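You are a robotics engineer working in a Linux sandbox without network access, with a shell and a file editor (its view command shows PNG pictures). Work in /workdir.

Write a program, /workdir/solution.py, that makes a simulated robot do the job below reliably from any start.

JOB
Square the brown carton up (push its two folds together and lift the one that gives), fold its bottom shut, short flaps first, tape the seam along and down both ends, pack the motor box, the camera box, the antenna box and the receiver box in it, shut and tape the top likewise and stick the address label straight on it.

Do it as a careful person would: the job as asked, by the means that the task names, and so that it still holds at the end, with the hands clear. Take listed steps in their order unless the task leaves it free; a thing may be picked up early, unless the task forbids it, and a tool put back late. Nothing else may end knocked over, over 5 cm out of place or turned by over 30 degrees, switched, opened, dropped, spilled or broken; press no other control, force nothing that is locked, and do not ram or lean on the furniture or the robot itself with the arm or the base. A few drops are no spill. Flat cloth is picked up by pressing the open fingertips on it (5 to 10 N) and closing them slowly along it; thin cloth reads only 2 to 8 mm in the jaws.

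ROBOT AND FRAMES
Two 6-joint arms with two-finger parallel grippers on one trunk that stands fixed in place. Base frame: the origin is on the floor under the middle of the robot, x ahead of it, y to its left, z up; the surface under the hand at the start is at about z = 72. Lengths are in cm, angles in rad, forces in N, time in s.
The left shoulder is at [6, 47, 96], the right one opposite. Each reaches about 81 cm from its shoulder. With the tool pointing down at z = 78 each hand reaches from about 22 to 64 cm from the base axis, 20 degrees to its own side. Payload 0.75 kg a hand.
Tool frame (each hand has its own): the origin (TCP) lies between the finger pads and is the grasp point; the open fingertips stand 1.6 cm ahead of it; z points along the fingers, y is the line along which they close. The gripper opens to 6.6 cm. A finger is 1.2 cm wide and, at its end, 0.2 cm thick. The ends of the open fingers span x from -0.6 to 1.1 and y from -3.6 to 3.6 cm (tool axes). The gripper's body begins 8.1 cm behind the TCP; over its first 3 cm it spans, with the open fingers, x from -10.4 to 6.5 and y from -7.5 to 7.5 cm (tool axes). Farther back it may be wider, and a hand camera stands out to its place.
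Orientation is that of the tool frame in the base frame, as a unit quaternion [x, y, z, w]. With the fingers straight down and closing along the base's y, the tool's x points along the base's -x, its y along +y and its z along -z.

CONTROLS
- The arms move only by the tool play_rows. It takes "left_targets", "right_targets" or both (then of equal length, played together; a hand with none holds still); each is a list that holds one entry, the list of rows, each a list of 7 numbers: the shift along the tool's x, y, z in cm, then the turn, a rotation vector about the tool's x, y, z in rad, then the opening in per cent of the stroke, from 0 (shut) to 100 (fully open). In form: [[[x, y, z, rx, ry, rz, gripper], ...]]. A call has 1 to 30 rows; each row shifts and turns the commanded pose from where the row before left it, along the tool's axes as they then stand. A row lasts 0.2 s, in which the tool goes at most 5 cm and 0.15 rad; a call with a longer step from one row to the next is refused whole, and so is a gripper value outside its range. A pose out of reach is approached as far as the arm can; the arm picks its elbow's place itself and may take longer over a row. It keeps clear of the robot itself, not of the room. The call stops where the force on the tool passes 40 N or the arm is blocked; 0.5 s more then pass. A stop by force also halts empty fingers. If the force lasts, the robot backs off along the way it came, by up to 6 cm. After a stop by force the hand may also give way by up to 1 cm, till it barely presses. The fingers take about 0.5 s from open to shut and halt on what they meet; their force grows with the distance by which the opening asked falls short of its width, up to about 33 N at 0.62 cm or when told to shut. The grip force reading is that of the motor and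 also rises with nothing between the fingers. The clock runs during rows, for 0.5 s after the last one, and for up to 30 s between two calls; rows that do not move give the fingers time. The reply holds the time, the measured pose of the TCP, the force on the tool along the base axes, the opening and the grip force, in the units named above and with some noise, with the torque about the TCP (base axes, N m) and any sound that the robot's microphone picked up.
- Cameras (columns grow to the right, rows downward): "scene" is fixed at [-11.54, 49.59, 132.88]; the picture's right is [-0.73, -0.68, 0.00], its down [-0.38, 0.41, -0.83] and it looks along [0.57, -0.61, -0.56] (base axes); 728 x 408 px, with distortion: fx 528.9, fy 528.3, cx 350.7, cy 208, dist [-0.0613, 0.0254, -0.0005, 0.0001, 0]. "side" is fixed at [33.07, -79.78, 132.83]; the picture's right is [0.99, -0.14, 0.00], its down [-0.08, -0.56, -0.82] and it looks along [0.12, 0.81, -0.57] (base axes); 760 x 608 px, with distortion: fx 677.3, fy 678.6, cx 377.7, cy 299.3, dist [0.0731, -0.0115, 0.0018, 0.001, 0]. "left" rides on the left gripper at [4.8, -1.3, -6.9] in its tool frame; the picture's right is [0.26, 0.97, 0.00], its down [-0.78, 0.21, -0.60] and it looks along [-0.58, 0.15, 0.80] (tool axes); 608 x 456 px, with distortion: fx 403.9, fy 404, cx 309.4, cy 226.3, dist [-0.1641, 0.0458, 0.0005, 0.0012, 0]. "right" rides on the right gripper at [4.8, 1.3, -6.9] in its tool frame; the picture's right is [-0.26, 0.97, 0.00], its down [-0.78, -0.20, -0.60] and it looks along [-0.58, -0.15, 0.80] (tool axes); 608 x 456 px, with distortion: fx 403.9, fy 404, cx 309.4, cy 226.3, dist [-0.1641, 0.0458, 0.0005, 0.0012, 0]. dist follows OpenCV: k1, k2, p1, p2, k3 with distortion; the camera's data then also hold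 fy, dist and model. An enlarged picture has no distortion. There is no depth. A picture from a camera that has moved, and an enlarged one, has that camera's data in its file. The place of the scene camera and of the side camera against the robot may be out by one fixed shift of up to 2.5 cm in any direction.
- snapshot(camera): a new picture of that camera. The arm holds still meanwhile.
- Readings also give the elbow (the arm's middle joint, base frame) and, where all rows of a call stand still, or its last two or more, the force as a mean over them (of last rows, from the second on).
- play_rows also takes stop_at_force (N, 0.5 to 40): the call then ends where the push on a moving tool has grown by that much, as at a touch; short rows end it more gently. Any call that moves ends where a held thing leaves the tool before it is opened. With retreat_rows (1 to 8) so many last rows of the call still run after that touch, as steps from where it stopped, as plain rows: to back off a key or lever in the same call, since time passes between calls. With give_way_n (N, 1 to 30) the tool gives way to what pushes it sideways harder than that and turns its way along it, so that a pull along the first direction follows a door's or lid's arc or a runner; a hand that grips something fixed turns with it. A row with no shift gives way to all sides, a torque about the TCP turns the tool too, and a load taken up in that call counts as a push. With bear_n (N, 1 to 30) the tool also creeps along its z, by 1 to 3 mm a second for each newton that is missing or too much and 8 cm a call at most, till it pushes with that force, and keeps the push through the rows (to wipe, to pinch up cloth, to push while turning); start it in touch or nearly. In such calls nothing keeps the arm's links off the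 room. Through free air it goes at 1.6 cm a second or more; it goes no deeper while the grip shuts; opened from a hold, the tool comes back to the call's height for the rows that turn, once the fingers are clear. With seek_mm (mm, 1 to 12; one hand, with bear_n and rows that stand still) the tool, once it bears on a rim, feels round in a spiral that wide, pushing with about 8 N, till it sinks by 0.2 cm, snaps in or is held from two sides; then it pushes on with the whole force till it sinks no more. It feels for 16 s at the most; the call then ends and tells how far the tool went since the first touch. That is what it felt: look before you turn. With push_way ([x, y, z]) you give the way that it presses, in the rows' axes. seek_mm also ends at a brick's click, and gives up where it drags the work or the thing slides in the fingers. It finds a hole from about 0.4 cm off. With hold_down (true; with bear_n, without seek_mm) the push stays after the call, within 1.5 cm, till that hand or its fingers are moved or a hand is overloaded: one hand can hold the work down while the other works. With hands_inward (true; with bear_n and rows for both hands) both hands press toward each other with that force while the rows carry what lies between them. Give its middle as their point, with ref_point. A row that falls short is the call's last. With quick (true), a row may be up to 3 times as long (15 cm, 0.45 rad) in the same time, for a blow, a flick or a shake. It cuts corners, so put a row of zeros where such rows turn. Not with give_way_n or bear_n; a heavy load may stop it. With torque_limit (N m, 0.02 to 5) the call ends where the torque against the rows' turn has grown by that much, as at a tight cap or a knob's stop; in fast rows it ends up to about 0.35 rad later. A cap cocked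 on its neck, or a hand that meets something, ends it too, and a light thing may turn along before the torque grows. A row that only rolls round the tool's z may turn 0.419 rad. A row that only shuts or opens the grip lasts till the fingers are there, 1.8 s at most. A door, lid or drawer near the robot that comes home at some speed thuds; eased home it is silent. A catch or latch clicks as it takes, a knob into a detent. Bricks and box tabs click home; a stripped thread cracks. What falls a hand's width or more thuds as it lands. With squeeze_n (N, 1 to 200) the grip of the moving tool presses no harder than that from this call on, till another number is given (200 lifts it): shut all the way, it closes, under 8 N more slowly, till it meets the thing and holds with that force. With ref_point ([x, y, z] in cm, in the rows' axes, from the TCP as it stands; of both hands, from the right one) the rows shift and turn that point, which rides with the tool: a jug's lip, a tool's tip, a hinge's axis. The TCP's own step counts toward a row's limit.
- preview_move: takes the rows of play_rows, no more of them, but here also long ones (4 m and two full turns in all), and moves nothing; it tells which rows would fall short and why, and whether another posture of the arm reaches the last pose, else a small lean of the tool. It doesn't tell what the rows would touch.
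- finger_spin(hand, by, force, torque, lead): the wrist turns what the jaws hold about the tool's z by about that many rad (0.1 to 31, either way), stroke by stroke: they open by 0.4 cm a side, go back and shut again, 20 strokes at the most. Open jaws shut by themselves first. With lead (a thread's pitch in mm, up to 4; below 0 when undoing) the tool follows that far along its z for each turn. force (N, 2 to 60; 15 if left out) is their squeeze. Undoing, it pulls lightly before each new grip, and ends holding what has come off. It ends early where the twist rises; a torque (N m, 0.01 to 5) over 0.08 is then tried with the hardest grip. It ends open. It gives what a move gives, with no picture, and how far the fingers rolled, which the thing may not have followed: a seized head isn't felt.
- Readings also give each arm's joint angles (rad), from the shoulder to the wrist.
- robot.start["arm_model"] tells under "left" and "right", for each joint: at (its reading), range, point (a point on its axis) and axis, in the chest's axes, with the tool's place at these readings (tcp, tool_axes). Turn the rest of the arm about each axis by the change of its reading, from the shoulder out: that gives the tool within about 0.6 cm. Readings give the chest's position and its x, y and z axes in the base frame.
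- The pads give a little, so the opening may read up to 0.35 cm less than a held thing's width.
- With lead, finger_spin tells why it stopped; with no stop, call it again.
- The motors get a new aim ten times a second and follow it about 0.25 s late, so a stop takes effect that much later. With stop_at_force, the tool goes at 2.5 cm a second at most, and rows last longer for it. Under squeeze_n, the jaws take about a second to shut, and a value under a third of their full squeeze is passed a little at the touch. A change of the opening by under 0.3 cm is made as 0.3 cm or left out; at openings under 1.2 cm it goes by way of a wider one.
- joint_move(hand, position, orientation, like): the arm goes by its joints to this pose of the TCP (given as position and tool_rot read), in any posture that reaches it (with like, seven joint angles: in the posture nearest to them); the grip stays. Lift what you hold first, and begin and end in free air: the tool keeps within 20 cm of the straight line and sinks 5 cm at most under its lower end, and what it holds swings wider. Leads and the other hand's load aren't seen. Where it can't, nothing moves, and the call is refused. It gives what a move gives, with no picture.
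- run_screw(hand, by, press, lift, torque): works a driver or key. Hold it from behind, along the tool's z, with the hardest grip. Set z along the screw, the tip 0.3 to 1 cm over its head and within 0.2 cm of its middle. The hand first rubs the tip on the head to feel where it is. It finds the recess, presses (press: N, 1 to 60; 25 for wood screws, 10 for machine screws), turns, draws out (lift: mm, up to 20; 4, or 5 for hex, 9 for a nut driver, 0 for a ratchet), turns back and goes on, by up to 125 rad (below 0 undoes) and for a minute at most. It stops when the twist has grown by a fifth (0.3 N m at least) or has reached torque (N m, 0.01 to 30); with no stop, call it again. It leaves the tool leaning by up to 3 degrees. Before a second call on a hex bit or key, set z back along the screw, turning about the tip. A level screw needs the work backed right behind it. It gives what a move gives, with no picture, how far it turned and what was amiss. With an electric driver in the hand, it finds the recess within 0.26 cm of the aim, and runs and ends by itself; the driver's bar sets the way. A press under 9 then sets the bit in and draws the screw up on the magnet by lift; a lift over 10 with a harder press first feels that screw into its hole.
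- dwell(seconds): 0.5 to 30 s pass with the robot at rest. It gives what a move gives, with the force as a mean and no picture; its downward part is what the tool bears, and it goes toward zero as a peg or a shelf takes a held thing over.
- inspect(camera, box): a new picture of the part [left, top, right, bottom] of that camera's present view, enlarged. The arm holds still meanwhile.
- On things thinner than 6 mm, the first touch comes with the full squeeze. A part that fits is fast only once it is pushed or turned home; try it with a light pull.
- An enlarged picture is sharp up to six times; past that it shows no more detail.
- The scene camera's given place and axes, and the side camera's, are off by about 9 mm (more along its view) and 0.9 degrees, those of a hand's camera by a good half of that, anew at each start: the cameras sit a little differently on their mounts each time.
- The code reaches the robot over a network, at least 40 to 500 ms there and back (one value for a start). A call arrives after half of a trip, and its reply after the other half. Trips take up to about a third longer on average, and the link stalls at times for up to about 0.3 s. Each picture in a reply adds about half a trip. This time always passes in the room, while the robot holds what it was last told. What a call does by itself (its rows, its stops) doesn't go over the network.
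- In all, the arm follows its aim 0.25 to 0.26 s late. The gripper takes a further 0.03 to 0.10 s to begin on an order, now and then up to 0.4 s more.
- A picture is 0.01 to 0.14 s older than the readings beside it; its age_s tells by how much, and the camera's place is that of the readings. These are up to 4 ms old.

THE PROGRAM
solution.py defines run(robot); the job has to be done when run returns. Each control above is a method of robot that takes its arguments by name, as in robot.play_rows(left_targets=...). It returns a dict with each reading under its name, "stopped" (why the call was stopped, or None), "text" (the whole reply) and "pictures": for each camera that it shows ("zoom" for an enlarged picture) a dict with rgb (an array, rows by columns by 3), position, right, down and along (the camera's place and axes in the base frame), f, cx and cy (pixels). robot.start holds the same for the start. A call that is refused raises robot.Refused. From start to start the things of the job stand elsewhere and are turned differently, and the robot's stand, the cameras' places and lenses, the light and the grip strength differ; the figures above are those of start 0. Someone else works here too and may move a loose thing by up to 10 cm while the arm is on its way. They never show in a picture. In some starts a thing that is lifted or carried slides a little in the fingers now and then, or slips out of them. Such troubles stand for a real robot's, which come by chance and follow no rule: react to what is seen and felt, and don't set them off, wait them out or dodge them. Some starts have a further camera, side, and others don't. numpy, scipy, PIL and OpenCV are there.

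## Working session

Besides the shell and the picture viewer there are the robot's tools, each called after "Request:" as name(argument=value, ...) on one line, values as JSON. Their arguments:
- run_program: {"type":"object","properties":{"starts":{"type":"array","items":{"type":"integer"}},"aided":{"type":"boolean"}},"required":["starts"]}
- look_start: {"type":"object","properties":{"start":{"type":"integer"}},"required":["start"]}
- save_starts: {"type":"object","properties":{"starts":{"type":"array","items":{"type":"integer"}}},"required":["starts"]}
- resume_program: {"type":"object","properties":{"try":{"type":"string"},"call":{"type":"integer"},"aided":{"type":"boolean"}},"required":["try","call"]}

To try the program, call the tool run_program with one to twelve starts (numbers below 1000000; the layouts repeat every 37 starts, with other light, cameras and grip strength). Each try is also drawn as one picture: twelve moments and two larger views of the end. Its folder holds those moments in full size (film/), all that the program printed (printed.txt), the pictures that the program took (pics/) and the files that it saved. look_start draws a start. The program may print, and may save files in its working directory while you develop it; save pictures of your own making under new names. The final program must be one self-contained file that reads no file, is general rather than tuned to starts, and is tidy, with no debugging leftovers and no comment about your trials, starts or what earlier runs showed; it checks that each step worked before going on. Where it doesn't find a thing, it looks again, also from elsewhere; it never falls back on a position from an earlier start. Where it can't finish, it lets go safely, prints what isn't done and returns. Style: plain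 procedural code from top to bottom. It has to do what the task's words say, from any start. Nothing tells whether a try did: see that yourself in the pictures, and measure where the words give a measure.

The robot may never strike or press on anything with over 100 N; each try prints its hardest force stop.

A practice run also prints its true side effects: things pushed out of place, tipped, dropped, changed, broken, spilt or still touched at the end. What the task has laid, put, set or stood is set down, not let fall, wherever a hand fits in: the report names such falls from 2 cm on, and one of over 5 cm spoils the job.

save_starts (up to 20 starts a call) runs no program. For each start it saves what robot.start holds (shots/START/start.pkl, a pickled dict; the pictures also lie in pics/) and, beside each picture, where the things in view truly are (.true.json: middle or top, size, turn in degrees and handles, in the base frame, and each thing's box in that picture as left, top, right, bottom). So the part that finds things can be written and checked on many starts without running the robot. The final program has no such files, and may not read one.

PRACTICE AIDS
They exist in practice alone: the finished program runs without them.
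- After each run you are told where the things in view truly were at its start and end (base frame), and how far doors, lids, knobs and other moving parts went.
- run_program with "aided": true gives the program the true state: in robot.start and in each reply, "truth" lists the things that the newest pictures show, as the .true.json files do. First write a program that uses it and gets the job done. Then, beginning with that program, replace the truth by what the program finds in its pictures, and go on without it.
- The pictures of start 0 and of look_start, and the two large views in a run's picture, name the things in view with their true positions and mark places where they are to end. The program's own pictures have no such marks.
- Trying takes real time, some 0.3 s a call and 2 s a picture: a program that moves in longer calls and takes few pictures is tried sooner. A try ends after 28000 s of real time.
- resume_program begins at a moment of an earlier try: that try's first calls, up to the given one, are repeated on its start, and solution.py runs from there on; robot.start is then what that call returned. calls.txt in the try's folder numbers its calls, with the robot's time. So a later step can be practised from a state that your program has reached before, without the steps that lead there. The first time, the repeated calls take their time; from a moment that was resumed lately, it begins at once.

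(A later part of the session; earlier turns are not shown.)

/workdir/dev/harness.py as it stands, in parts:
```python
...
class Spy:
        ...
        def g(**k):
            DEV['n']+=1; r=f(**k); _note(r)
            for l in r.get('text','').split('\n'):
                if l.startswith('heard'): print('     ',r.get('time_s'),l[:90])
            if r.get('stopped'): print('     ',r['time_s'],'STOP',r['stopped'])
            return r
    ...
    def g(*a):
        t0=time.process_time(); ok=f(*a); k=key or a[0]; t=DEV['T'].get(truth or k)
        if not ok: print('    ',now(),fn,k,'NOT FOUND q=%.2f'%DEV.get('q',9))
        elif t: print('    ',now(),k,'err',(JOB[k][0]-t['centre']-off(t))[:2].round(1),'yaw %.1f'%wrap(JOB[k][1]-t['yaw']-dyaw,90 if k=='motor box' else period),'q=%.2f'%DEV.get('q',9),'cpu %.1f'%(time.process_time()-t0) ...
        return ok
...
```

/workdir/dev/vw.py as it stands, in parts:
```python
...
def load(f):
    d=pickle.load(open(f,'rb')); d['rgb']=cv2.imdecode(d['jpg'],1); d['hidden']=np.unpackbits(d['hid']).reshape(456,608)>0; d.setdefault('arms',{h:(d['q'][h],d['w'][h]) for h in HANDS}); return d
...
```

```bash
cd /workdir && cat src/2_sight.py; cat dev/mock.py; ls dev; cat runs/083_start0/solution.py | sed -n '/^def main/,$p'
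```

```text
# ---------------------------------------------------------------- pictures

LENS = {hand: vec(4.76, 1.26 * SIDE[hand], -8.52) for hand in HANDS}
GAZE = {hand: unit(vec(-0.58, -0.15 * SIDE[hand], 0.8)) for hand in HANDS}


def picture(hand):
    """A picture of a hand's camera without distortion, with the readings that belong to it."""
    shot = LINK["robot"].snapshot(camera=hand)["pictures"][hand]
    lens = np.array([[shot["f"], 0, shot["cx"]], [0, shot.get("fy", shot["f"]), shot["cy"]], [0, 0, 1]])
    rgb = cv2.undistort(shot["rgb"], lens, np.asarray(shot.get("dist", np.zeros(5)), float))
    axes = Rotation.from_matrix(np.column_stack([shot["right"], shot["down"], shot["along"]])).as_matrix()
    view = dict(hand=hand, rgb=rgb, lens=lens, read=(read_joints(hand), np.asarray(shot["position"], float), axes),
                arms={arm: (read_joints(arm), width(arm)) for arm in HANDS})
    place(view, ARM[hand]["offset"], ARM[hand]["mount"])
    hide_arms(view, 14 if "white" in ARM[hand] else 30)
    return view


def hide_arms(view, margin):
    parts = [body(hand, q + ARM[hand]["offset"], opening) for hand, (q, opening) in view["arms"].items()]
    own = HANDS.index(view["hand"])
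    view["hidden"] = cover(view, parts[own][:2] + parts[own][7:], margin) | cover(view, parts[1 - own], margin // 2)


def place(view, offset, mount):
    """Work out where the camera truly was, given the joints' offsets and the error of its mount."""
    q, eye, axes = view["read"]
    read_tip, read_tool = forward(view["hand"], q)
    tip, tool = forward(view["hand"], q + offset)
    view["eye"] = tip + tool @ (read_tool.T @ (eye - read_tip) + mount[:3])
    view["axes"] = tool @ read_tool.T @ axes @ cv2.Rodrigues(mount[3:])[0]


def project(view, points):
    seen = (points - view["eye"]) @ view["axes"]
    return (seen / np.maximum(seen[..., 2:], 0.5)) @ view["lens"][:2].T


def rays(view, pixels):
    return np.column_stack([pixels, np.ones(len(pixels))]) @ np.linalg.inv(view["lens"]).T @ view["axes"].T


def cover(view, shapes, margin=0, scale=1.0):
    """A mask of the pixels that convex sets of points cover."""
    mask = np.zeros([round(side * scale) for side in view["rgb"].shape[:2]], np.uint8)
    for points in shapes:
        points = points[(points - view["eye"]) @ view["axes"][:, 2] > 0.5]
        if len(points) > 2:
            pixels = np.clip((project(view, points) + 0.5) * scale - 0.5, -4000, 4000)
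            cv2.fillConvexPoly(mask, cv2.convexHull(np.round(pixels * 8).astype(np.int32)), 1, shift=3)
    return cv2.dilate(mask, np.ones((2 * margin + 1,) * 2, np.uint8)) > 0 if margin else mask > 0


# ---------------------------------------------------------------- calibration

def landmarks(view):
    grey = cv2.resize(cv2.cvtColor(view["rgb"], cv2.COLOR_RGB2GRAY), None, fx=2, fy=2, interpolation=cv2.INTER_CUBIC)
    mask = cv2.resize((~view["hidden"]).astype(np.uint8), grey.shape[::-1], interpolation=cv2.INTER_NEAREST)
    marks, looks = cv2.SIFT_create(1500, contrastThreshold=0.02).detectAndCompute(grey, mask)
    if len(marks) < 2:
        return np.zeros((0, 3)), None
    pixels = (np.array([mark.pt for mark in marks]) - 0.75) / 2
    return rays(view, pixels) @ view["axes"], looks


def crossing(eyes0, rays0, eyes1, rays1):
    """Where pairs of rays come nearest, and by what angle they miss each other."""
    rays0, rays1 = (r / np.linalg.norm(r, axis=1, keepdims=True) for r in (rays0, rays1))
    base, normal = eyes1 - eyes0, np.cross(rays0, rays1)
    square = (normal**2).sum(1) + 1e-9
    depth = (np.cross(base, rays1) * normal).sum(1) / square
    spread = np.sqrt((np.cross(base, rays0)**2).sum(1) + (np.cross(base, rays1)**2).sum(1))
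    return eyes0 + rays0 * depth[:, None], (base * normal).sum(1) / spread


def pair_landmarks(views):
    """Rows of (first view, second view, ray in the first, ray in the second) for landmarks seen twice."""
    marks, pairs = [landmarks(view) for view in views], []
    for i, j in itertools.combinations(range(len(views)), 2):
        if marks[i][1] is None or marks[j][1] is None or norm(views[i]["eye"] - views[j]["eye"]) < 3:
            continue
        alike = np.array([(a.queryIdx, a.trainIdx) for a, b in cv2.BFMatcher().knnMatch(marks[i][1], marks[j][1], k=2)
                          if a.distance < 0.72 * b.distance], int).reshape(-1, 2)
        first, second = marks[i][0][alike[:, 0]], marks[j][0][alike[:, 1]]
        points, miss = crossing(views[i]["eye"], first @ views[i]["axes"].T, views[j]["eye"], second @ views[j]["axes"].T)
        likely = (np.abs(miss) < 0.14) & (np.abs(points[:, 2] - TABLE - 10) < 35) & (points[:, 0] > 10)
        if likely.sum() >= 10:
            first, second = first[likely], second[likely]
            fits = cv2.findEssentialMat(first[:, :2], second[:, :2], np.eye(3), cv2.RANSAC, 0.999, 0.003)[1]
            if fits is not None and fits.sum() >= 10:
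                kept = np.flatnonzero(fits)
                pairs += [(i, j, *first[k], *second[k]) for k in kept[::1 + len(kept) // 120]]
    return np.array(pairs).reshape(-1, 8)


def calibrate(views):
    """Find the joints' offsets and the cameras' mount errors that make all views agree.

    Returns the landmarks' places, or None where the pictures do not settle it.
    """
    pairs = pair_landmarks(views)
    if len(pairs) < 150:
        return None
    i, j = pairs[:, :2].astype(int).T
    usual = np.tile(np.r_[np.radians([0.7, 0.7, 0.9, 2.5, 2.5, 2.5]), [0.5] * 3, [0.009] * 3], 2)

    def cross(x):
        for view in views:
            errors = (x * usual).reshape(2, 2, 6)[HANDS.index(view["hand"])]
            place(view, *errors)
        eyes, axes = (np.array([view[key] for view in views]) for key in ("eye", "axes"))
        return crossing(eyes[i], np.einsum("nij,nj->ni", axes[i], pairs[:, 2:5]), eyes[j], np.einsum("nij,nj->ni", axes[j], pairs[:, 5:]))

    x = np.zeros(24)
    for noise in (0.05, 0.02, 0.008, 0.004, 0.002, 0.0015):
        def misfit(x):
            miss = cross(x)[1] / noise
            return np.r_[np.sign(miss) * np.sqrt(np.log1p(miss**2)), x]
        x = least_squares(misfit, x, method="lm", max_nfev=150).x
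    points, miss = cross(x)
    good = np.abs(miss) < 0.003
    if good.mean() < 0.6:
        return None
    for hand, (offset, mount) in zip(HANDS, (x * usual).reshape(2, 2, 6)):
        ARM[hand]["q"] = ARM[hand]["q"] + offset - ARM[hand]["offset"]
        ARM[hand].update(offset=offset, mount=mount)
    for view in views:
        hide_arms(view, 14)
    for hand in HANDS:
        shades = np.vstack([shade(view)[~view["hidden"][::2, ::2]] for view in views if view["hand"] == hand])
        ARM[hand]["white"] = np.median(shades[(shades[:, 2] > 70) & (np.hypot(*shades.T[:2]) < 0.25)], axis=0)
    return points[good]


# ---------------------------------------------------------------- matching shapes to colours

# hue, its spread either way (degrees) and the least strength, in the plane of log(red/green) and log(blue/green)
COLOURS = dict(brown=(-55, 16, 0.23), orange=(-57, 22, 0.3), red=(-4, 20, 0.17), yellow=(-81, 14, 0.28),
               green=(-147, 26, 0.13), blue=(130, 30, 0.28))


def shade(view):
    """A half-size picture of log(red/green), log(blue/green) and brightness."""
    red, green, blue = cv2.split(cv2.resize(view["rgb"].astype(np.float32), None, fx=0.5, fy=0.5, interpolation=cv2.INTER_AREA) + 5)
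    return np.dstack([np.log(red / green), np.log(blue / green), (red + green + blue) / 3])


def filled(likeness):
    """A colour's map with the print and glare filled in that lie between its patches."""
    _, patches, stats, _ = cv2.connectedComponentsWithStats((likeness > 0.2).astype(np.uint8))
    mask = (patches > 0) & (stats[patches, cv2.CC_STAT_AREA] >= 5)
    count, groups = cv2.connectedComponents(cv2.dilate(mask.astype(np.uint8), np.ones((21, 21), np.uint8)))
    inside = np.full(likeness.shape, -1, np.float32)
    for group in range(1, count):
        cv2.fillConvexPoly(inside, cv2.convexHull(np.argwhere(mask & (groups == group))[:, ::-1].astype(np.int32)), 0.6)
    return np.maximum(likeness, inside)


def solid(likeness):
    """A colour's map with everything filled in that it encloses."""
    outlines, _ = cv2.findContours((likeness > 0).astype(np.uint8), cv2.RETR_EXTERNAL, cv2.CHAIN_APPROX_SIMPLE)
    inside = cv2.drawContours(np.zeros(likeness.shape, np.uint8), outlines, -1, 1, cv2.FILLED)
    return np.where(cv2.erode(inside, np.ones((3, 3), np.uint8)), 1, likeness)


def tint(view, colour):
    """From -1 to 1, how much each pixel of the half-size picture has a colour; 0 where an arm hides it."""
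    if colour not in view:
        white = ARM[view["hand"]]["white"]
        a, b, light = np.moveaxis(shade(view) - white * (1, 1, 0), -1, 0)
        strength = np.hypot(a, b)
        if colour.endswith(" box"):
            likeness = filled(tint(view, colour[:-4]))
        elif colour == "carton":
            likeness = solid(tint(view, "brown"))
        elif colour in COLOURS:
            hue, spread, least = COLOURS[colour]
            off = np.abs(wrap(np.degrees(np.arctan2(b, a)) - hue))
            likeness = np.minimum.reduce([(spread - off) / 5, (strength / least - 1) * 3, (light - 16) / 5])
        elif colour == "white":
            likeness = np.minimum((light / white[2] - 0.85) * 5, (0.19 - strength) * 15)
        else:
            likeness = np.minimum((0.68 - light / white[2]) * 8, (0.4 - strength) * 10)
        view[colour] = (np.clip(likeness, -1, 1) * ~view["hidden"][::2, ::2]).astype(np.float32)
    return view[colour]


def agreement(views, layers):
    """The sum of the tints under coloured shapes, listed from front to back, and the number of pixels that show."""
    total = count = 0
    for view in views:
        free = ~view["hidden"][::2, ::2]
        for colour, shapes in layers:
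            mask = cover(view, shapes, scale=0.5) & free
            total, count, free = total + tint(view, colour)[mask].sum(), count + np.count_nonzero(mask), free & ~mask
    return total, count


def fit(views, model, guesses, steps, bonus=0.0):
    """The values for which a model's shapes best cover their colours, and their mean tint there.

    The bonus makes up for print and glare, which leave parts of a thing without its colour.
    """
    guesses, steps = np.atleast_2d(guesses).astype(float), np.diag(steps)
    views = [view for view in views if agreement([view], model(*guesses[0]))[1] > 40]

    def misfit(x):
        total, count = agreement(views, model(*x @ steps))
        return -total - bonus * count

    def improve(x, size):
        simplex = x + np.vstack([0 * x, size * np.eye(len(x))])
        return minimize(misfit, x, method="Nelder-Mead", options=dict(initial_simplex=simplex, xatol=0.04, fatol=np.inf, maxfev=250)).x

    best = min((improve(x, 1) for x in guesses @ np.linalg.inv(steps)), key=misfit)
    best = improve(improve(best, -0.6), 0.25) @ steps
    total, count = agreement(views, model(*best))
    return best, total / (count + 100)


def in_view(views, parts):
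    """Whether the pictures between them show most of the corners of some blocks."""
    points = np.vstack([corners(part) for part in parts])
    shown = np.zeros(len(points), bool)
    for view in views:
        columns, rows = np.clip(project(view, points) + 1, 0, np.add(view["hidden"].shape[::-1], 1)).astype(int).T
        shown |= ~np.pad(view["hidden"], 1, constant_values=True)[rows, columns]
    return shown.mean() >= 0.7


def spot(views, height, patches, middle, radius, yaws):
    """Search the plane at a height for a pattern of coloured rectangles (colour, x, y, length, width, weight).

    Returns x, y and yaw of the best place within a radius of the middle.
    """
    cell, rim = 0.5, int(max(np.hypot(abs(x) + length / 2, abs(y) + wide / 2) for _, x, y, length, wide, _ in patches) * 2) + 1
    line = np.arange(-int(radius / cell) - rim, int(radius / cell) + rim + 1) * cell
    ground = np.stack(np.meshgrid(middle[0] + line, middle[1] + line, [height], indexing="ij"), -1)[:, :, 0]
    pixels = [((project(view, ground) - 0.5) / 2).astype(np.float32) for view in views]
    maps = {}
    for colour in {patch[0] for patch in patches}:
        layers = [cv2.remap(tint(view, colour), where, None, cv2.INTER_LINEAR) for view, where in zip(views, pixels)]
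        maps[colour] = sum(layers) / (sum(np.abs(layer) for layer in layers) + 0.5)
    near = np.stack(np.meshgrid(*[np.arange(-rim, rim + 1) * cell] * 2, indexing="ij"), -1)
    outside = np.hypot(*np.meshgrid(line, line)) > radius
    found = []
    for yaw in yaws:
        local, score = near @ turn(Z, yaw)[:2, :2], 0
        for colour, x, y, length, wide, weight in patches:
            inside = (np.abs(local - (x, y)) < (length / 2, wide / 2)).all(-1).astype(np.float32)
            score = score + weight * cv2.filter2D(maps[colour], -1, inside / inside.sum())
        i, j = np.unravel_index(np.argmax(score - 99 * outside), outside.shape)
        found.append((score[i, j], *ground[i, j, :2], yaw))
    return np.array(max(found)[1:])


#!/usr/bin/env python3
"kinematic dry run of solution.py: mock.py START [ck.pkl]"
import sys,os,runpy,pickle,json,glob,copy,numpy as np
from scipy.spatial.transform import Rotation as Rot
sys.path.insert(0,'/workdir/dev'); import lib1 as L
s=sys.argv[1]; os.makedirs('/tmp/mock',exist_ok=True); os.chdir('/tmp/mock')
class Refused(Exception): pass
class Robot:
    Refused=Refused
    def __init__(s_):
        s_.start=pickle.load(open(f'/workdir/shots/{s}/start.pkl','rb'))
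        s_.r={k:v for k,v in s_.start.items() if k not in('pictures','truth')}; s_.r['pictures']={}; s_.r['text']=''; s_.n=0
        if len(sys.argv)>2: s_.r=pickle.load(open('/workdir/runs/'+sys.argv[2],'rb'))['reply']; s_.r.pop('truth',0); s_.start={**s_.start,**s_.r,'pictures':s_.start['pictures']}
        s_.P={h:L.read_pose(h,s_.r) for h in L.HANDS}
    def play_rows(s_,**kw):
        r=s_.r=copy.deepcopy(s_.r); s_.n+=1; r['stopped']=None
        for h in L.HANDS:
            rows=kw.get(h+'_targets')
            if not rows: continue
            p,R=s_.P[h]; q=L.joints(h,r); assert len(rows[0])<=30
            for x in rows[0]:
                x=np.array(x); assert np.linalg.norm(x[:3])<=5 and np.linalg.norm(x[3:6])<=0.15,x
                p=p+R@x[:3]; R=R@Rot.from_rotvec(x[3:6]).as_matrix(); q2=L.ik(h,p,R,q)
                if q2 is None: print('MOCK: out of reach',h,p); continue
                if np.abs(q2-q).max()>0.45: print('MOCK: joint jump',h,q,q2)
                q=q2
            s_.P[h]=(p,R); r[h+'_position']=list(p); r[h+'_tool_rot']=list(Rot.from_matrix(R).as_quat()); r[h+'_joint angles']=list(np.insert(q,2,0)); r[h+'_width']=x[6]*.066
            n=len(rows[0])
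        r['time_s']=round(r['time_s']+0.2*n+0.7,1); return r
    def snapshot(s_,camera): return dict(text='',stopped=None,pictures={camera:s_.start['pictures'].get(camera)})
    def dwell(s_,seconds): return s_.r
R=Robot(); runpy.run_path('/workdir/solution.py')['run'](R); print('MOCK OK',R.n,'calls',R.r['time_s'],'s')
b
ba.py
ba2.py
ba3.py
base.py
camfit.py
design.py
e1.py
e10.py
e11.py
e12.py
e13.py
e14.py
e15.py
e16.py
e17.py
e18.py
e19.py
e2.py
e20.py
e21.py
e22.py
e23.py
e24.py
e25.py
e26.py
e27.py
e28.py
e29.py
e3.py
e30.py
e31.py
e32.py
e33.py
e34.py
e35.py
e36.py
e37.py
e4.py
e5.py
e6.py
e7.py
e8.py
e9.py
geo.py
harness.py
kp.py
lay.py
ld.py
lib0.py
lib1.py
m1.py
m2.py
m3.py
m4.py
m5.py
m6.py
m7.py
mk
mock.py
mont.py
ov.py
plot.py
sc.py
sv.py
t1.py
t10.py
t11.py
t12.py
t13.py
t14.py
t15.py
t2.py
t3.py
t4.py
t5.py
t6.py
t7.py
t8.py
t9.py
top.py
views.py
vw.py
def main(robot):
    restore(robot,'082_start0/ck_turned.pkl'); middle,u=carton_frame(JOB['carton'])[0],heading(JOB['carton']['yaw']); top=middle+5.5*Z
    hold_flaps(top,u); take_gun(); run_tape(top,u); lift_off('left',5*Z); lay_gun_down(); checkpoint('bottom')
    turn_over(); spy(); angles(); checkpoint('flipped'); locate_carton(*FLAPS)
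```

```bash
cd /workdir && grep -l "label" dev/e*.py | xargs ls -t | head -5; for f in $(grep -l "label" dev/e*.py | xargs ls -t | head -2); do echo "== $f"; cat $f; done; ls runs | tr '\n' ' '
```

```text
dev/e37.py
dev/e36.py
dev/e35.py
dev/e34.py
dev/e33.py
== dev/e37.py
def main(robot):
    c0=pickle.load(open('/workdir/runs/048_start18/ck_laid.pkl','rb'))
    init(robot,OFF18); S['T']=c0['T']; S['pics']=c0['pics']; S['at']={}; hear(); S['g']={'left':0,'right':0}
    move({h:[(S['cmd'][h][0]+A(0,-8*SIDE[h],5),None,0)] for h in HANDS})
    M,u,w=box3(); n=u*np.sign(u[1]); n[2]=0; P=M-3.8*Z; f=4
    jmove(tips(P+20*Z,n,11.37,4,90,45),learn=True); jmove(tips(P+8*Z,n,11.37,3,90,15),learn=True); both([tips(P,n,11.37,2,90,10)],learn=True); settle(*HANDS)
    both([tips(P,n,11.37,0,90,10)],v=0.5); both([tips(P,n,11.37,0,90,10)]*4,F=squeeze(n,f)); show('clamp'); box3()
    checkpoint('clamped')
    both([tips(P+4*Z,n,11.37,0,90,10),tips(P+10*Z,n,11.37,0,110,10)],v=1.5); show('lift'); box3()
    for r in (150,190,230,270):
        both([tips(P+10*Z,n,11.37,0,r,10)],w=0.1); show(r); box3()
    P[2]=72+5.5+3.8
    both([tips(P+1*Z,n,11.37,0,270,10)],v=1.5); box3(); both([tips(P-0.2*Z,n,11.37,0,270,10)],v=0.5); show('down'); box3()
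    both([tips(P-0.2*Z,n,11.37,0,270,10)]*3,F=squeeze(n,0)); both([tips(P,n,11.37,3,270,10),tips(P+14*Z,n,11.37,4,270,25)]); box3(); print(S['T']['address label'])
    checkpoint('flipped')
== dev/e36.py
def lab(tag):
    t=S['T']['address label']; print('  label',tag,t)
def main(robot):
    restore(robot,'048_start18/ck_laid.pkl'); hear(); S['bias']['right']*=0
    shift('left',A(-3,10,8)); h='right'
    M=A(38.2,-5.4,90.2); d=A(1,0,0); R=frame(-Z+A(0.05,0.12,0),(0,1,0))
    shift(h,8*Z); jmove({h:(tipgo(M+6*Z,R),R,0)},learn=True); snap(h); zoom('side',M,10)
    for s in (0,3,-3):
        go(h,tipgo(M+s*d+1*Z,R),learn=True); settle(h); go(h,tipgo(M+s*d,R),F={h:-6*Z},v=0.4); hold(h,n=3); show('press',h); lab('press'); shift(h,2*Z,F={h:0*Z}); zoom('side',M,10)
    shift(h,4*Z); zoom('side',M,10); lab('end'); print(S['T'].keys())
    go(h,tipgo(M+1*Z,R),learn=True); go(h,tipgo(M,R),F={h:-2*Z},v=0.4); shift(h,A(0,-2,0),v=0.5); lab('dragged'); angles(); shift(h,4*Z,F={h:0*Z}); zoom('side',M,10)
003_start0 004_start0 005_start10 006_start18 007_start18 008_start18 009_start18 010_start18 011_start18 012_start18 013_start18 014_start18 015_start18 016_start18 017_start18 018_start18 019_start18 020_start18 021_start18 022_start18 023_start18 024_start18 025_start18 026_start18 027_start18 028_start18 029_start18 030_start18 031_start18 032_start18 033_start18 034_start18 035_start18 036_start18 037_start18 038_start18 039_start18 040_start18 041_start18 042_start18 043_start18 044_start18 045_start18 046_start18 047_start18 048_start18 049_start18 050_start18 052_start0 053_start16 053_start21 053_start25 053_start26 053_start32 053_start4 053_start8 053_start9 054_start0 055_start0 056_start0 057_start0 058_start0 059_start0 060_start0 061_start0 062_start0 063_start0 064_start0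 065_start0 066_start0 067_start0 068_start0 069_start0 070_start0 071_start0 072_start0 073_start0 074_start0 075_start0 076_start0 077_start0 078_start0 079_start0 080_start0 081_start0 082_start0 083_start0 084_start0 085_start0 086_start0 087_start0 088_start0 089_start0 090_start0 091_start0 092_start0 093_start0 094_start0 095_start0 096_start0 
```

```bash
cd /workdir && python - <<'E'
import json,glob,numpy as np
for s in range(37):
    T={}
    for f in glob.glob(f'shots/{s}/pics/*.true.json')+glob.glob(f'shots/{s}/*.true.json'):
        d=json.load(open(f))
        for t in (d if isinstance(d,list) else d.get('things',[])): T[t['name']]=t
    l=T.get('address label'); g=T.get('red tape gun')
    print(s,l and (l['centre'],l['yaw']+90), g and (g['centre'],g['yaw']))
E
```

```text
0 ([56.1, 13.2, 79.5], 24.0) None
1 ([56.8, 22.0, 79.5], 0.0) None
2 ([51.8, 17.0, 79.5], 0.0) None
3 ([53.4, 19.4, 79.5], -1.0) None
4 ([59.5, 24.2, 79.5], -1.0) None
5 ([60.1, 8.6, 79.5], -18.0) None
6 ([61.7, 19.1, 79.5], -22.0) None
7 ([53.3, 11.5, 79.5], 0.0) None
8 ([61.7, 8.8, 79.5], 24.0) None
9 ([56.6, 19.2, 79.5], -1.0) None
10 ([51.8, 17.0, 79.5], 0.0) None
11 ([55.0, 7.9, 79.5], -1.0) None
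12 ([50.2, 18.4, 79.5], 2.0) None
13 ([49.5, 16.0, 79.5], 9.0) None
14 ([53.2, 16.1, 79.5], -10.0) None
15 ([54.5, 17.0, 79.5], 9.0) None
16 ([61.9, 6.7, 79.5], 4.0) None
17 ([52.3, 27.6, 79.5], 1.0) None
18 ([51.8, 27.0, 79.5], 0.0) None
19 ([57.3, 12.2, 79.5], -17.0) None
20 ([49.0, 17.4, 79.5], 11.0) None
21 ([57.7, 4.6, 79.5], 16.0) None
22 ([59.2, 20.0, 79.5], 20.0) None
23 ([47.6, 21.3, 79.5], -11.0) None
24 ([50.0, 23.4, 79.5], 1.0) None
25 ([57.1, 7.4, 79.5], -1.0) None
26 ([52.9, 13.3, 79.5], 1.0) None
27 ([46.1, 12.3, 79.5], 10.0) None
28 ([58.4, 5.6, 79.5], -6.0) None
29 ([63.3, 15.8, 79.5], 15.0) None
30 ([51.8, 5.3, 79.5], 9.0) None
31 ([53.5, 18.1, 79.5], -1.0) None
32 ([61.3, 9.5, 79.5], 28.0) None
33 ([56.6, 10.1, 79.5], 0.0) None
34 ([63.1, 15.8, 79.5], 6.0) None
35 ([50.3, 26.9, 79.5], 14.0) None
36 ([52.5, 18.4, 79.5], 4.0) None
```

```bash
cd /workdir && cat dev/e35.py dev/e34.py; for r in 044 045 046 047 048 049; do echo == $r; grep -i "label" runs/${r}_start18/printed.txt | cut -c1-230 | head -24; done
```

```text
def lab(tag):
    t=S['T']['address label']; print('  label',tag,t['centre'],t['yaw'],t['tilt'],t['foot_top_z'],'tip',pose('left')[0]+1.6*pose('left')[1][:,2],'w',S['r']['left_width'])
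def main(robot):
    c0=pickle.load(open('/workdir/runs/046_start18/ck_label.pkl','rb'))
    init(robot,OFF18); S['T']=c0['T']; S['pics']=c0['pics']; S['at']={}; hear(); S['g']['right']=0; S['g']['left']=0
    shift('left',12*Z,learn=True); snap('left'); lab('up')
    p,R=pose('left'); t=S['T']['address label']; print(R.T@(A(t['centre'])-p),R[:,2],R[:,1])
    M=A(38.4,-6,90.1); d=A(1,0,0)
    b=np.radians(20); R=frame(d*np.cos(b)-Z*np.sin(b),Z); tip=M-2.5*d-2*R[:,0]
    print(S['q']['left'],ik('left',tipgo(tip+12*Z,R),R)); shift('left',A(-5,0,8)); jmove({'left':(tipgo(tip+16*Z,R),R,0)}); go('left',tipgo(tip+8*Z,R),R,learn=True); snap('left'); lab('over')
    go('left',tipgo(tip+3.5*Z,R),R,learn=True); settle('left'); snap('side'); lab('near')
    checkpoint('near')
    for z in (2.5,2,1.5,1,0.6):
        go('left',tipgo(tip+z*Z,R),v=0.5); lab(z); show('down','left')
    zoom('side',M,10); hold('left',15,3); lab('open'); zoom('side',M,10)
    for k in range(3):
        shift('left',-1*d,v=0.5); lab('back')
    zoom('side',M,10); shift('left',5*Z); lab('up'); snap('left')
    checkpoint('laid')
    R=frame(-Z,(0,1,0)); shift('left',A(0,3,8)); jmove({'left':(tipgo(M+12*Z,R),R,0)},learn=True); snap('left')
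    for s in (0,3,-3):
        go('left',tipgo(M+s*d+1*Z,R),learn=True); go('left',tipgo(M+s*d,R),F={'left':-6*Z},v=0.4); hold('left',n=3); show('press','left'); lab('press'); shift('left',2*Z,F={'left':0*Z})
    shift('left',5*Z); zoom('side',M,10); lab('end'); print(S['T'].keys())
def main(robot):
    c0=pickle.load(open('/workdir/runs/043_start18/ck_turned.pkl','rb'))
    init(robot,OFF18); S['T']=c0['T']; S['pics']=c0['pics']; S['at']={}; hear(); S['g']['right']=0
    for k,name in ((2,'antenna box'),(3,'motor box')):
        t=S['T'][name]; print(t); a=np.radians(t['yaw']); y=A(-np.sin(a),np.cos(a),0); y*=np.sign(y[1]) or 1; e=A(np.cos(a),np.sin(a),0); c=A(t['centre']); h=t['size'][2]; g=100; R=frame(-Z,y); R2=frame(-Z,(0,1,0))
        if k==2: c=c+2.5*e+0.5*Z; g=75; R1=frame(-Z-0.45*e,y); R2=R2@R.T@R1; R=R1
        jmove({'left':(tipgo(c-18*R[:,2],R),R,g)},learn=True); go('left',tipgo(c-5*R[:,2],R),learn=True); settle('left'); go('left',tipgo(c,R),v=1); hold('left',0,4); show('grip','left')
        shift('left',A(-4,0,1)); shift('left',15*Z); P=A(10-11*(k//2),20-10*(k%2),83.4+c[2]-72)
        jmove({'left':(tipgo(P+7*Z,R2),R2,0)},learn=True); go('left',tipgo(P+1.5*Z,R2),learn=True); settle('left'); go('left',tipgo(P,R2),v=0.5); show('set','left'); hold('left',100,3); shift('left',7*Z); snap('left'); print(S['T'][name]['centre'])
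    checkpoint('parked')
    t=S['T']['address label']; print(t); c=A(t['centre']); a=np.radians(t['yaw']+90); d=A(np.cos(a),np.sin(a),0)
    b=np.radians(13); R=frame(d*np.cos(b)-Z*np.sin(b),Z); 
    tip=c-3.0*d
    jmove({'left':(A(34,24,98),frame(d-Z,Z+d),60)}); go('left',tipgo(tip-4*d+5*Z,R),R,40,learn=True); snap('left'); go('left',tipgo(tip-3*d,R),R,learn=True); settle('left'); snap('left')
    go('left',tipgo(tip,R),v=0.7); settle('left'); zoom('side',c,10); hold('left',0,5); show('pinch','left'); zoom('side',c,10); snap('left')
    checkpoint('pinch')
    for k in range(4):
        shift('left',-1*d+1.5*Z,v=0.7); show('pull','left'); zoom('side',c,10); print(S['T']['address label'])
    snap('left')
    checkpoint('label')
== 044
== 045
{'name': 'address label', 'centre': [47.7, 25.7, 77.8], 'size': [6.0, 9.0, 0.0], 'yaw': -91.0, 'tilt': 42, 'foot_top_z': [74.8, 80.8]}
{'name': 'address label', 'centre': [47.7, 25.7, 77.8], 'size': [6.0, 9.0, 0.0], 'yaw': -91.0, 'tilt': 42, 'foot_top_z': [74.8, 80.8]}
{'name': 'address label', 'centre': [47.7, 25.7, 77.8], 'size': [6.0, 9.0, 0.0], 'yaw': -91.0, 'tilt': 42, 'foot_top_z': [74.8, 80.8]}
{'name': 'address label', 'centre': [47.7, 25.7, 77.8], 'size': [6.0, 9.0, 0.0], 'yaw': -91.0, 'tilt': 42, 'foot_top_z': [74.8, 80.8]}
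{'name': 'address label', 'centre': [47.7, 25.7, 77.8], 'size': [6.0, 9.0, 0.0], 'yaw': -91.0, 'tilt': 42, 'foot_top_z': [74.8, 80.8]}
{'name': 'address label', 'centre': [47.7, 25.7, 77.8], 'size': [6.0, 9.0, 0.0], 'yaw': -91.0, 'tilt': 42, 'foot_top_z': [74.8, 80.8]}
CHECKPOINT label 585.2
== 046
{'name': 'address label', 'centre': [51.8, 27.0, 79.5], 'size': [6.0, 9.0, 0.0], 'yaw': -90.0, 'tilt': 0, 'foot_top_z': [79.4, 79.6]}
{'name': 'address label', 'centre': [51.5, 26.3, 81.3], 'size': [6.0, 9.0, 0.0], 'yaw': -90.0, 'tilt': 24, 'foot_top_z': [79.5, 83.1]}
{'name': 'address label', 'centre': [50.6, 26.2, 82.5], 'size': [6.0, 9.0, 0.0], 'yaw': -88.0, 'tilt': 31, 'foot_top_z': [80.1, 84.8]}
{'name': 'address label', 'centre': [50.0, 26.2, 84.2], 'size': [6.0, 9.0, 0.0], 'yaw': -88.0, 'tilt': 31, 'foot_top_z': [81.9, 86.5]}
{'name': 'address label', 'centre': [49.3, 26.3, 85.9], 'size': [6.0, 9.0, 0.0], 'yaw': -88.0, 'tilt': 31, 'foot_top_z': [83.6, 88.2]}
CHECKPOINT label 594.1
== 047
  label up [49.0, 26.2, 98.2] -88.0 32 [95.8, 100.5] tip [46.97 24.23 99.81] w 0.01
== 048
  label up [48.9, 26.0, 98.2] -88.0 31 [95.8, 100.6] tip [46.92 24.16 99.82] w 0.01
  label over [37.8, -6.2, 95.9] -87.0 28 [93.7, 98.1] tip [35.62 -8.31 97.82] w 0.01
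  label near [38.1, -5.9, 92.0] -87.0 24 [90.1, 93.8] tip [35.85 -8.03 93.49] w 0.01
  label 2.5 [38.3, -5.9, 91.5] -88.0 18 [90.1, 92.9] tip [35.87 -8.09 92.53] w 0.01
  label 2 [38.3, -5.9, 91.3] -88.0 14 [90.1, 92.4] tip [35.91 -8.1  92.09] w 0.01
  label 1.5 [38.4, -5.9, 91.0] -89.0 7 [90.1, 91.9] tip [35.86 -8.14 91.55] w 0.01
  label 1 [38.4, -5.9, 90.8] -89.0 1 [90.1, 91.5] tip [35.87 -8.11 91.1 ] w 0.01
  label 0.6 [38.5, -5.9, 90.7] -89.0 3 [90.2, 91.3] tip [35.93 -8.16 90.95] w 0.01
  label open [38.4, -6.0, 90.5] -89.0 3 [90.1, 90.9] tip [35.95 -8.15 91.1 ] w 0.95
  label back [37.6, -5.9, 90.6] -89.0 2 [90.4, 90.9] tip [35.19 -8.03 91.05] w 0.88
  label back [36.8, -5.8, 90.7] -89.0 1 [90.5, 90.8] tip [34.41 -7.94 91.04] w 0.88
  label back [35.8, -5.8, 90.9] -89.0 2 [90.7, 91.0] tip [33.43 -7.93 91.11] w 0.88
  label up [38.2, -5.4, 90.2] -86.0 3 [90.1, 90.4] tip [33.13 -7.9  94.93] w 1.01
== 049
  label press {'name': 'address label', 'centre': [38.4, -5.4, 90.2], 'size': [6.0, 9.0, 0.0], 'yaw': -86.0, 'tilt': 3, 'foot_top_z': [90.0, 90.5]}
  label press {'name': 'address label', 'centre': [38.4, -5.4, 90.2], 'size': [6.0, 9.0, 0.0], 'yaw': -86.0, 'tilt': 3, 'foot_top_z': [90.0, 90.5]}
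  label press {'name': 'address label', 'centre': [38.4, -5.4, 90.2], 'size': [6.0, 9.0, 0.0], 'yaw': -86.0, 'tilt': 3, 'foot_top_z': [90.0, 90.5]}
  label end {'name': 'address label', 'centre': [38.3, -5.4, 90.2], 'size': [6.0, 9.0, 0.0], 'yaw': -86.0, 'tilt': 3, 'foot_top_z': [90.0, 90.5]}
dict_keys(['brown carton', 'motor box', 'brown carton inside', 'camera box', 'antenna box', 'receiver box', 'address label', 'brown carton left bottom flap', 'label feeder', 'brown carton front bottom flap', 'brown carton left wal
  label dragged {'name': 'address label', 'centre': [38.1, -6.1, 90.2], 'size': [6.0, 9.0, 0.0], 'yaw': -86.0, 'tilt': 3, 'foot_top_z': [90.0, 90.5]}
```

```bash
cd /workdir && python - <<'E'
import json,glob
for f in glob.glob('start0/pics/*.json')+glob.glob('shots/0/pics/*true*'):
    d=json.load(open(f)); s=json.dumps(d)
    if 'true' in f: print(f,[ (t['name'],t.get('size'),t.get('centre'),t.get('yaw')) for t in (d if isinstance(d,list) else d['things']) if 'label' in t['name'] or 'inside' in t['name']])
E
ls v | head -50
```

```text
shots/0/pics/000_side.true.json [('brown carton inside', [20.8, 13.8], None, -108.0), ('address label', [6.0, 9.0, 0.0], [56.1, 13.2, 79.5], -66.0), ('label feeder', [12.0, 11.8, 7.5], [59.6, 14.8, 75.7], -66.0)]
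shots/0/pics/000_scene.true.json [('brown carton inside', [20.8, 13.8], None, -108.0), ('address label', [6.0, 9.0, 0.0], [56.1, 13.2, 79.5], -66.0), ('label feeder', [12.0, 11.8, 7.5], [59.6, 14.8, 75.7], -66.0)]
shots/0/pics/000_right.true.json [('brown carton inside', [20.8, 13.8], None, -108.0), ('address label', [6.0, 9.0, 0.0], [56.1, 13.2, 79.5], -66.0), ('label feeder', [12.0, 11.8, 7.5], [59.6, 14.8, 75.7], -66.0)]
shots/0/pics/000_left.true.json [('brown carton inside', [20.8, 13.8], None, -108.0), ('address label', [6.0, 9.0, 0.0], [56.1, 13.2, 79.5], -66.0), ('label feeder', [12.0, 11.8, 7.5], [59.6, 14.8, 75.7], -66.0)]
a.jpg
m_scene0.jpg
m_scene1.jpg
m_side0.jpg
m_side1.jpg
```

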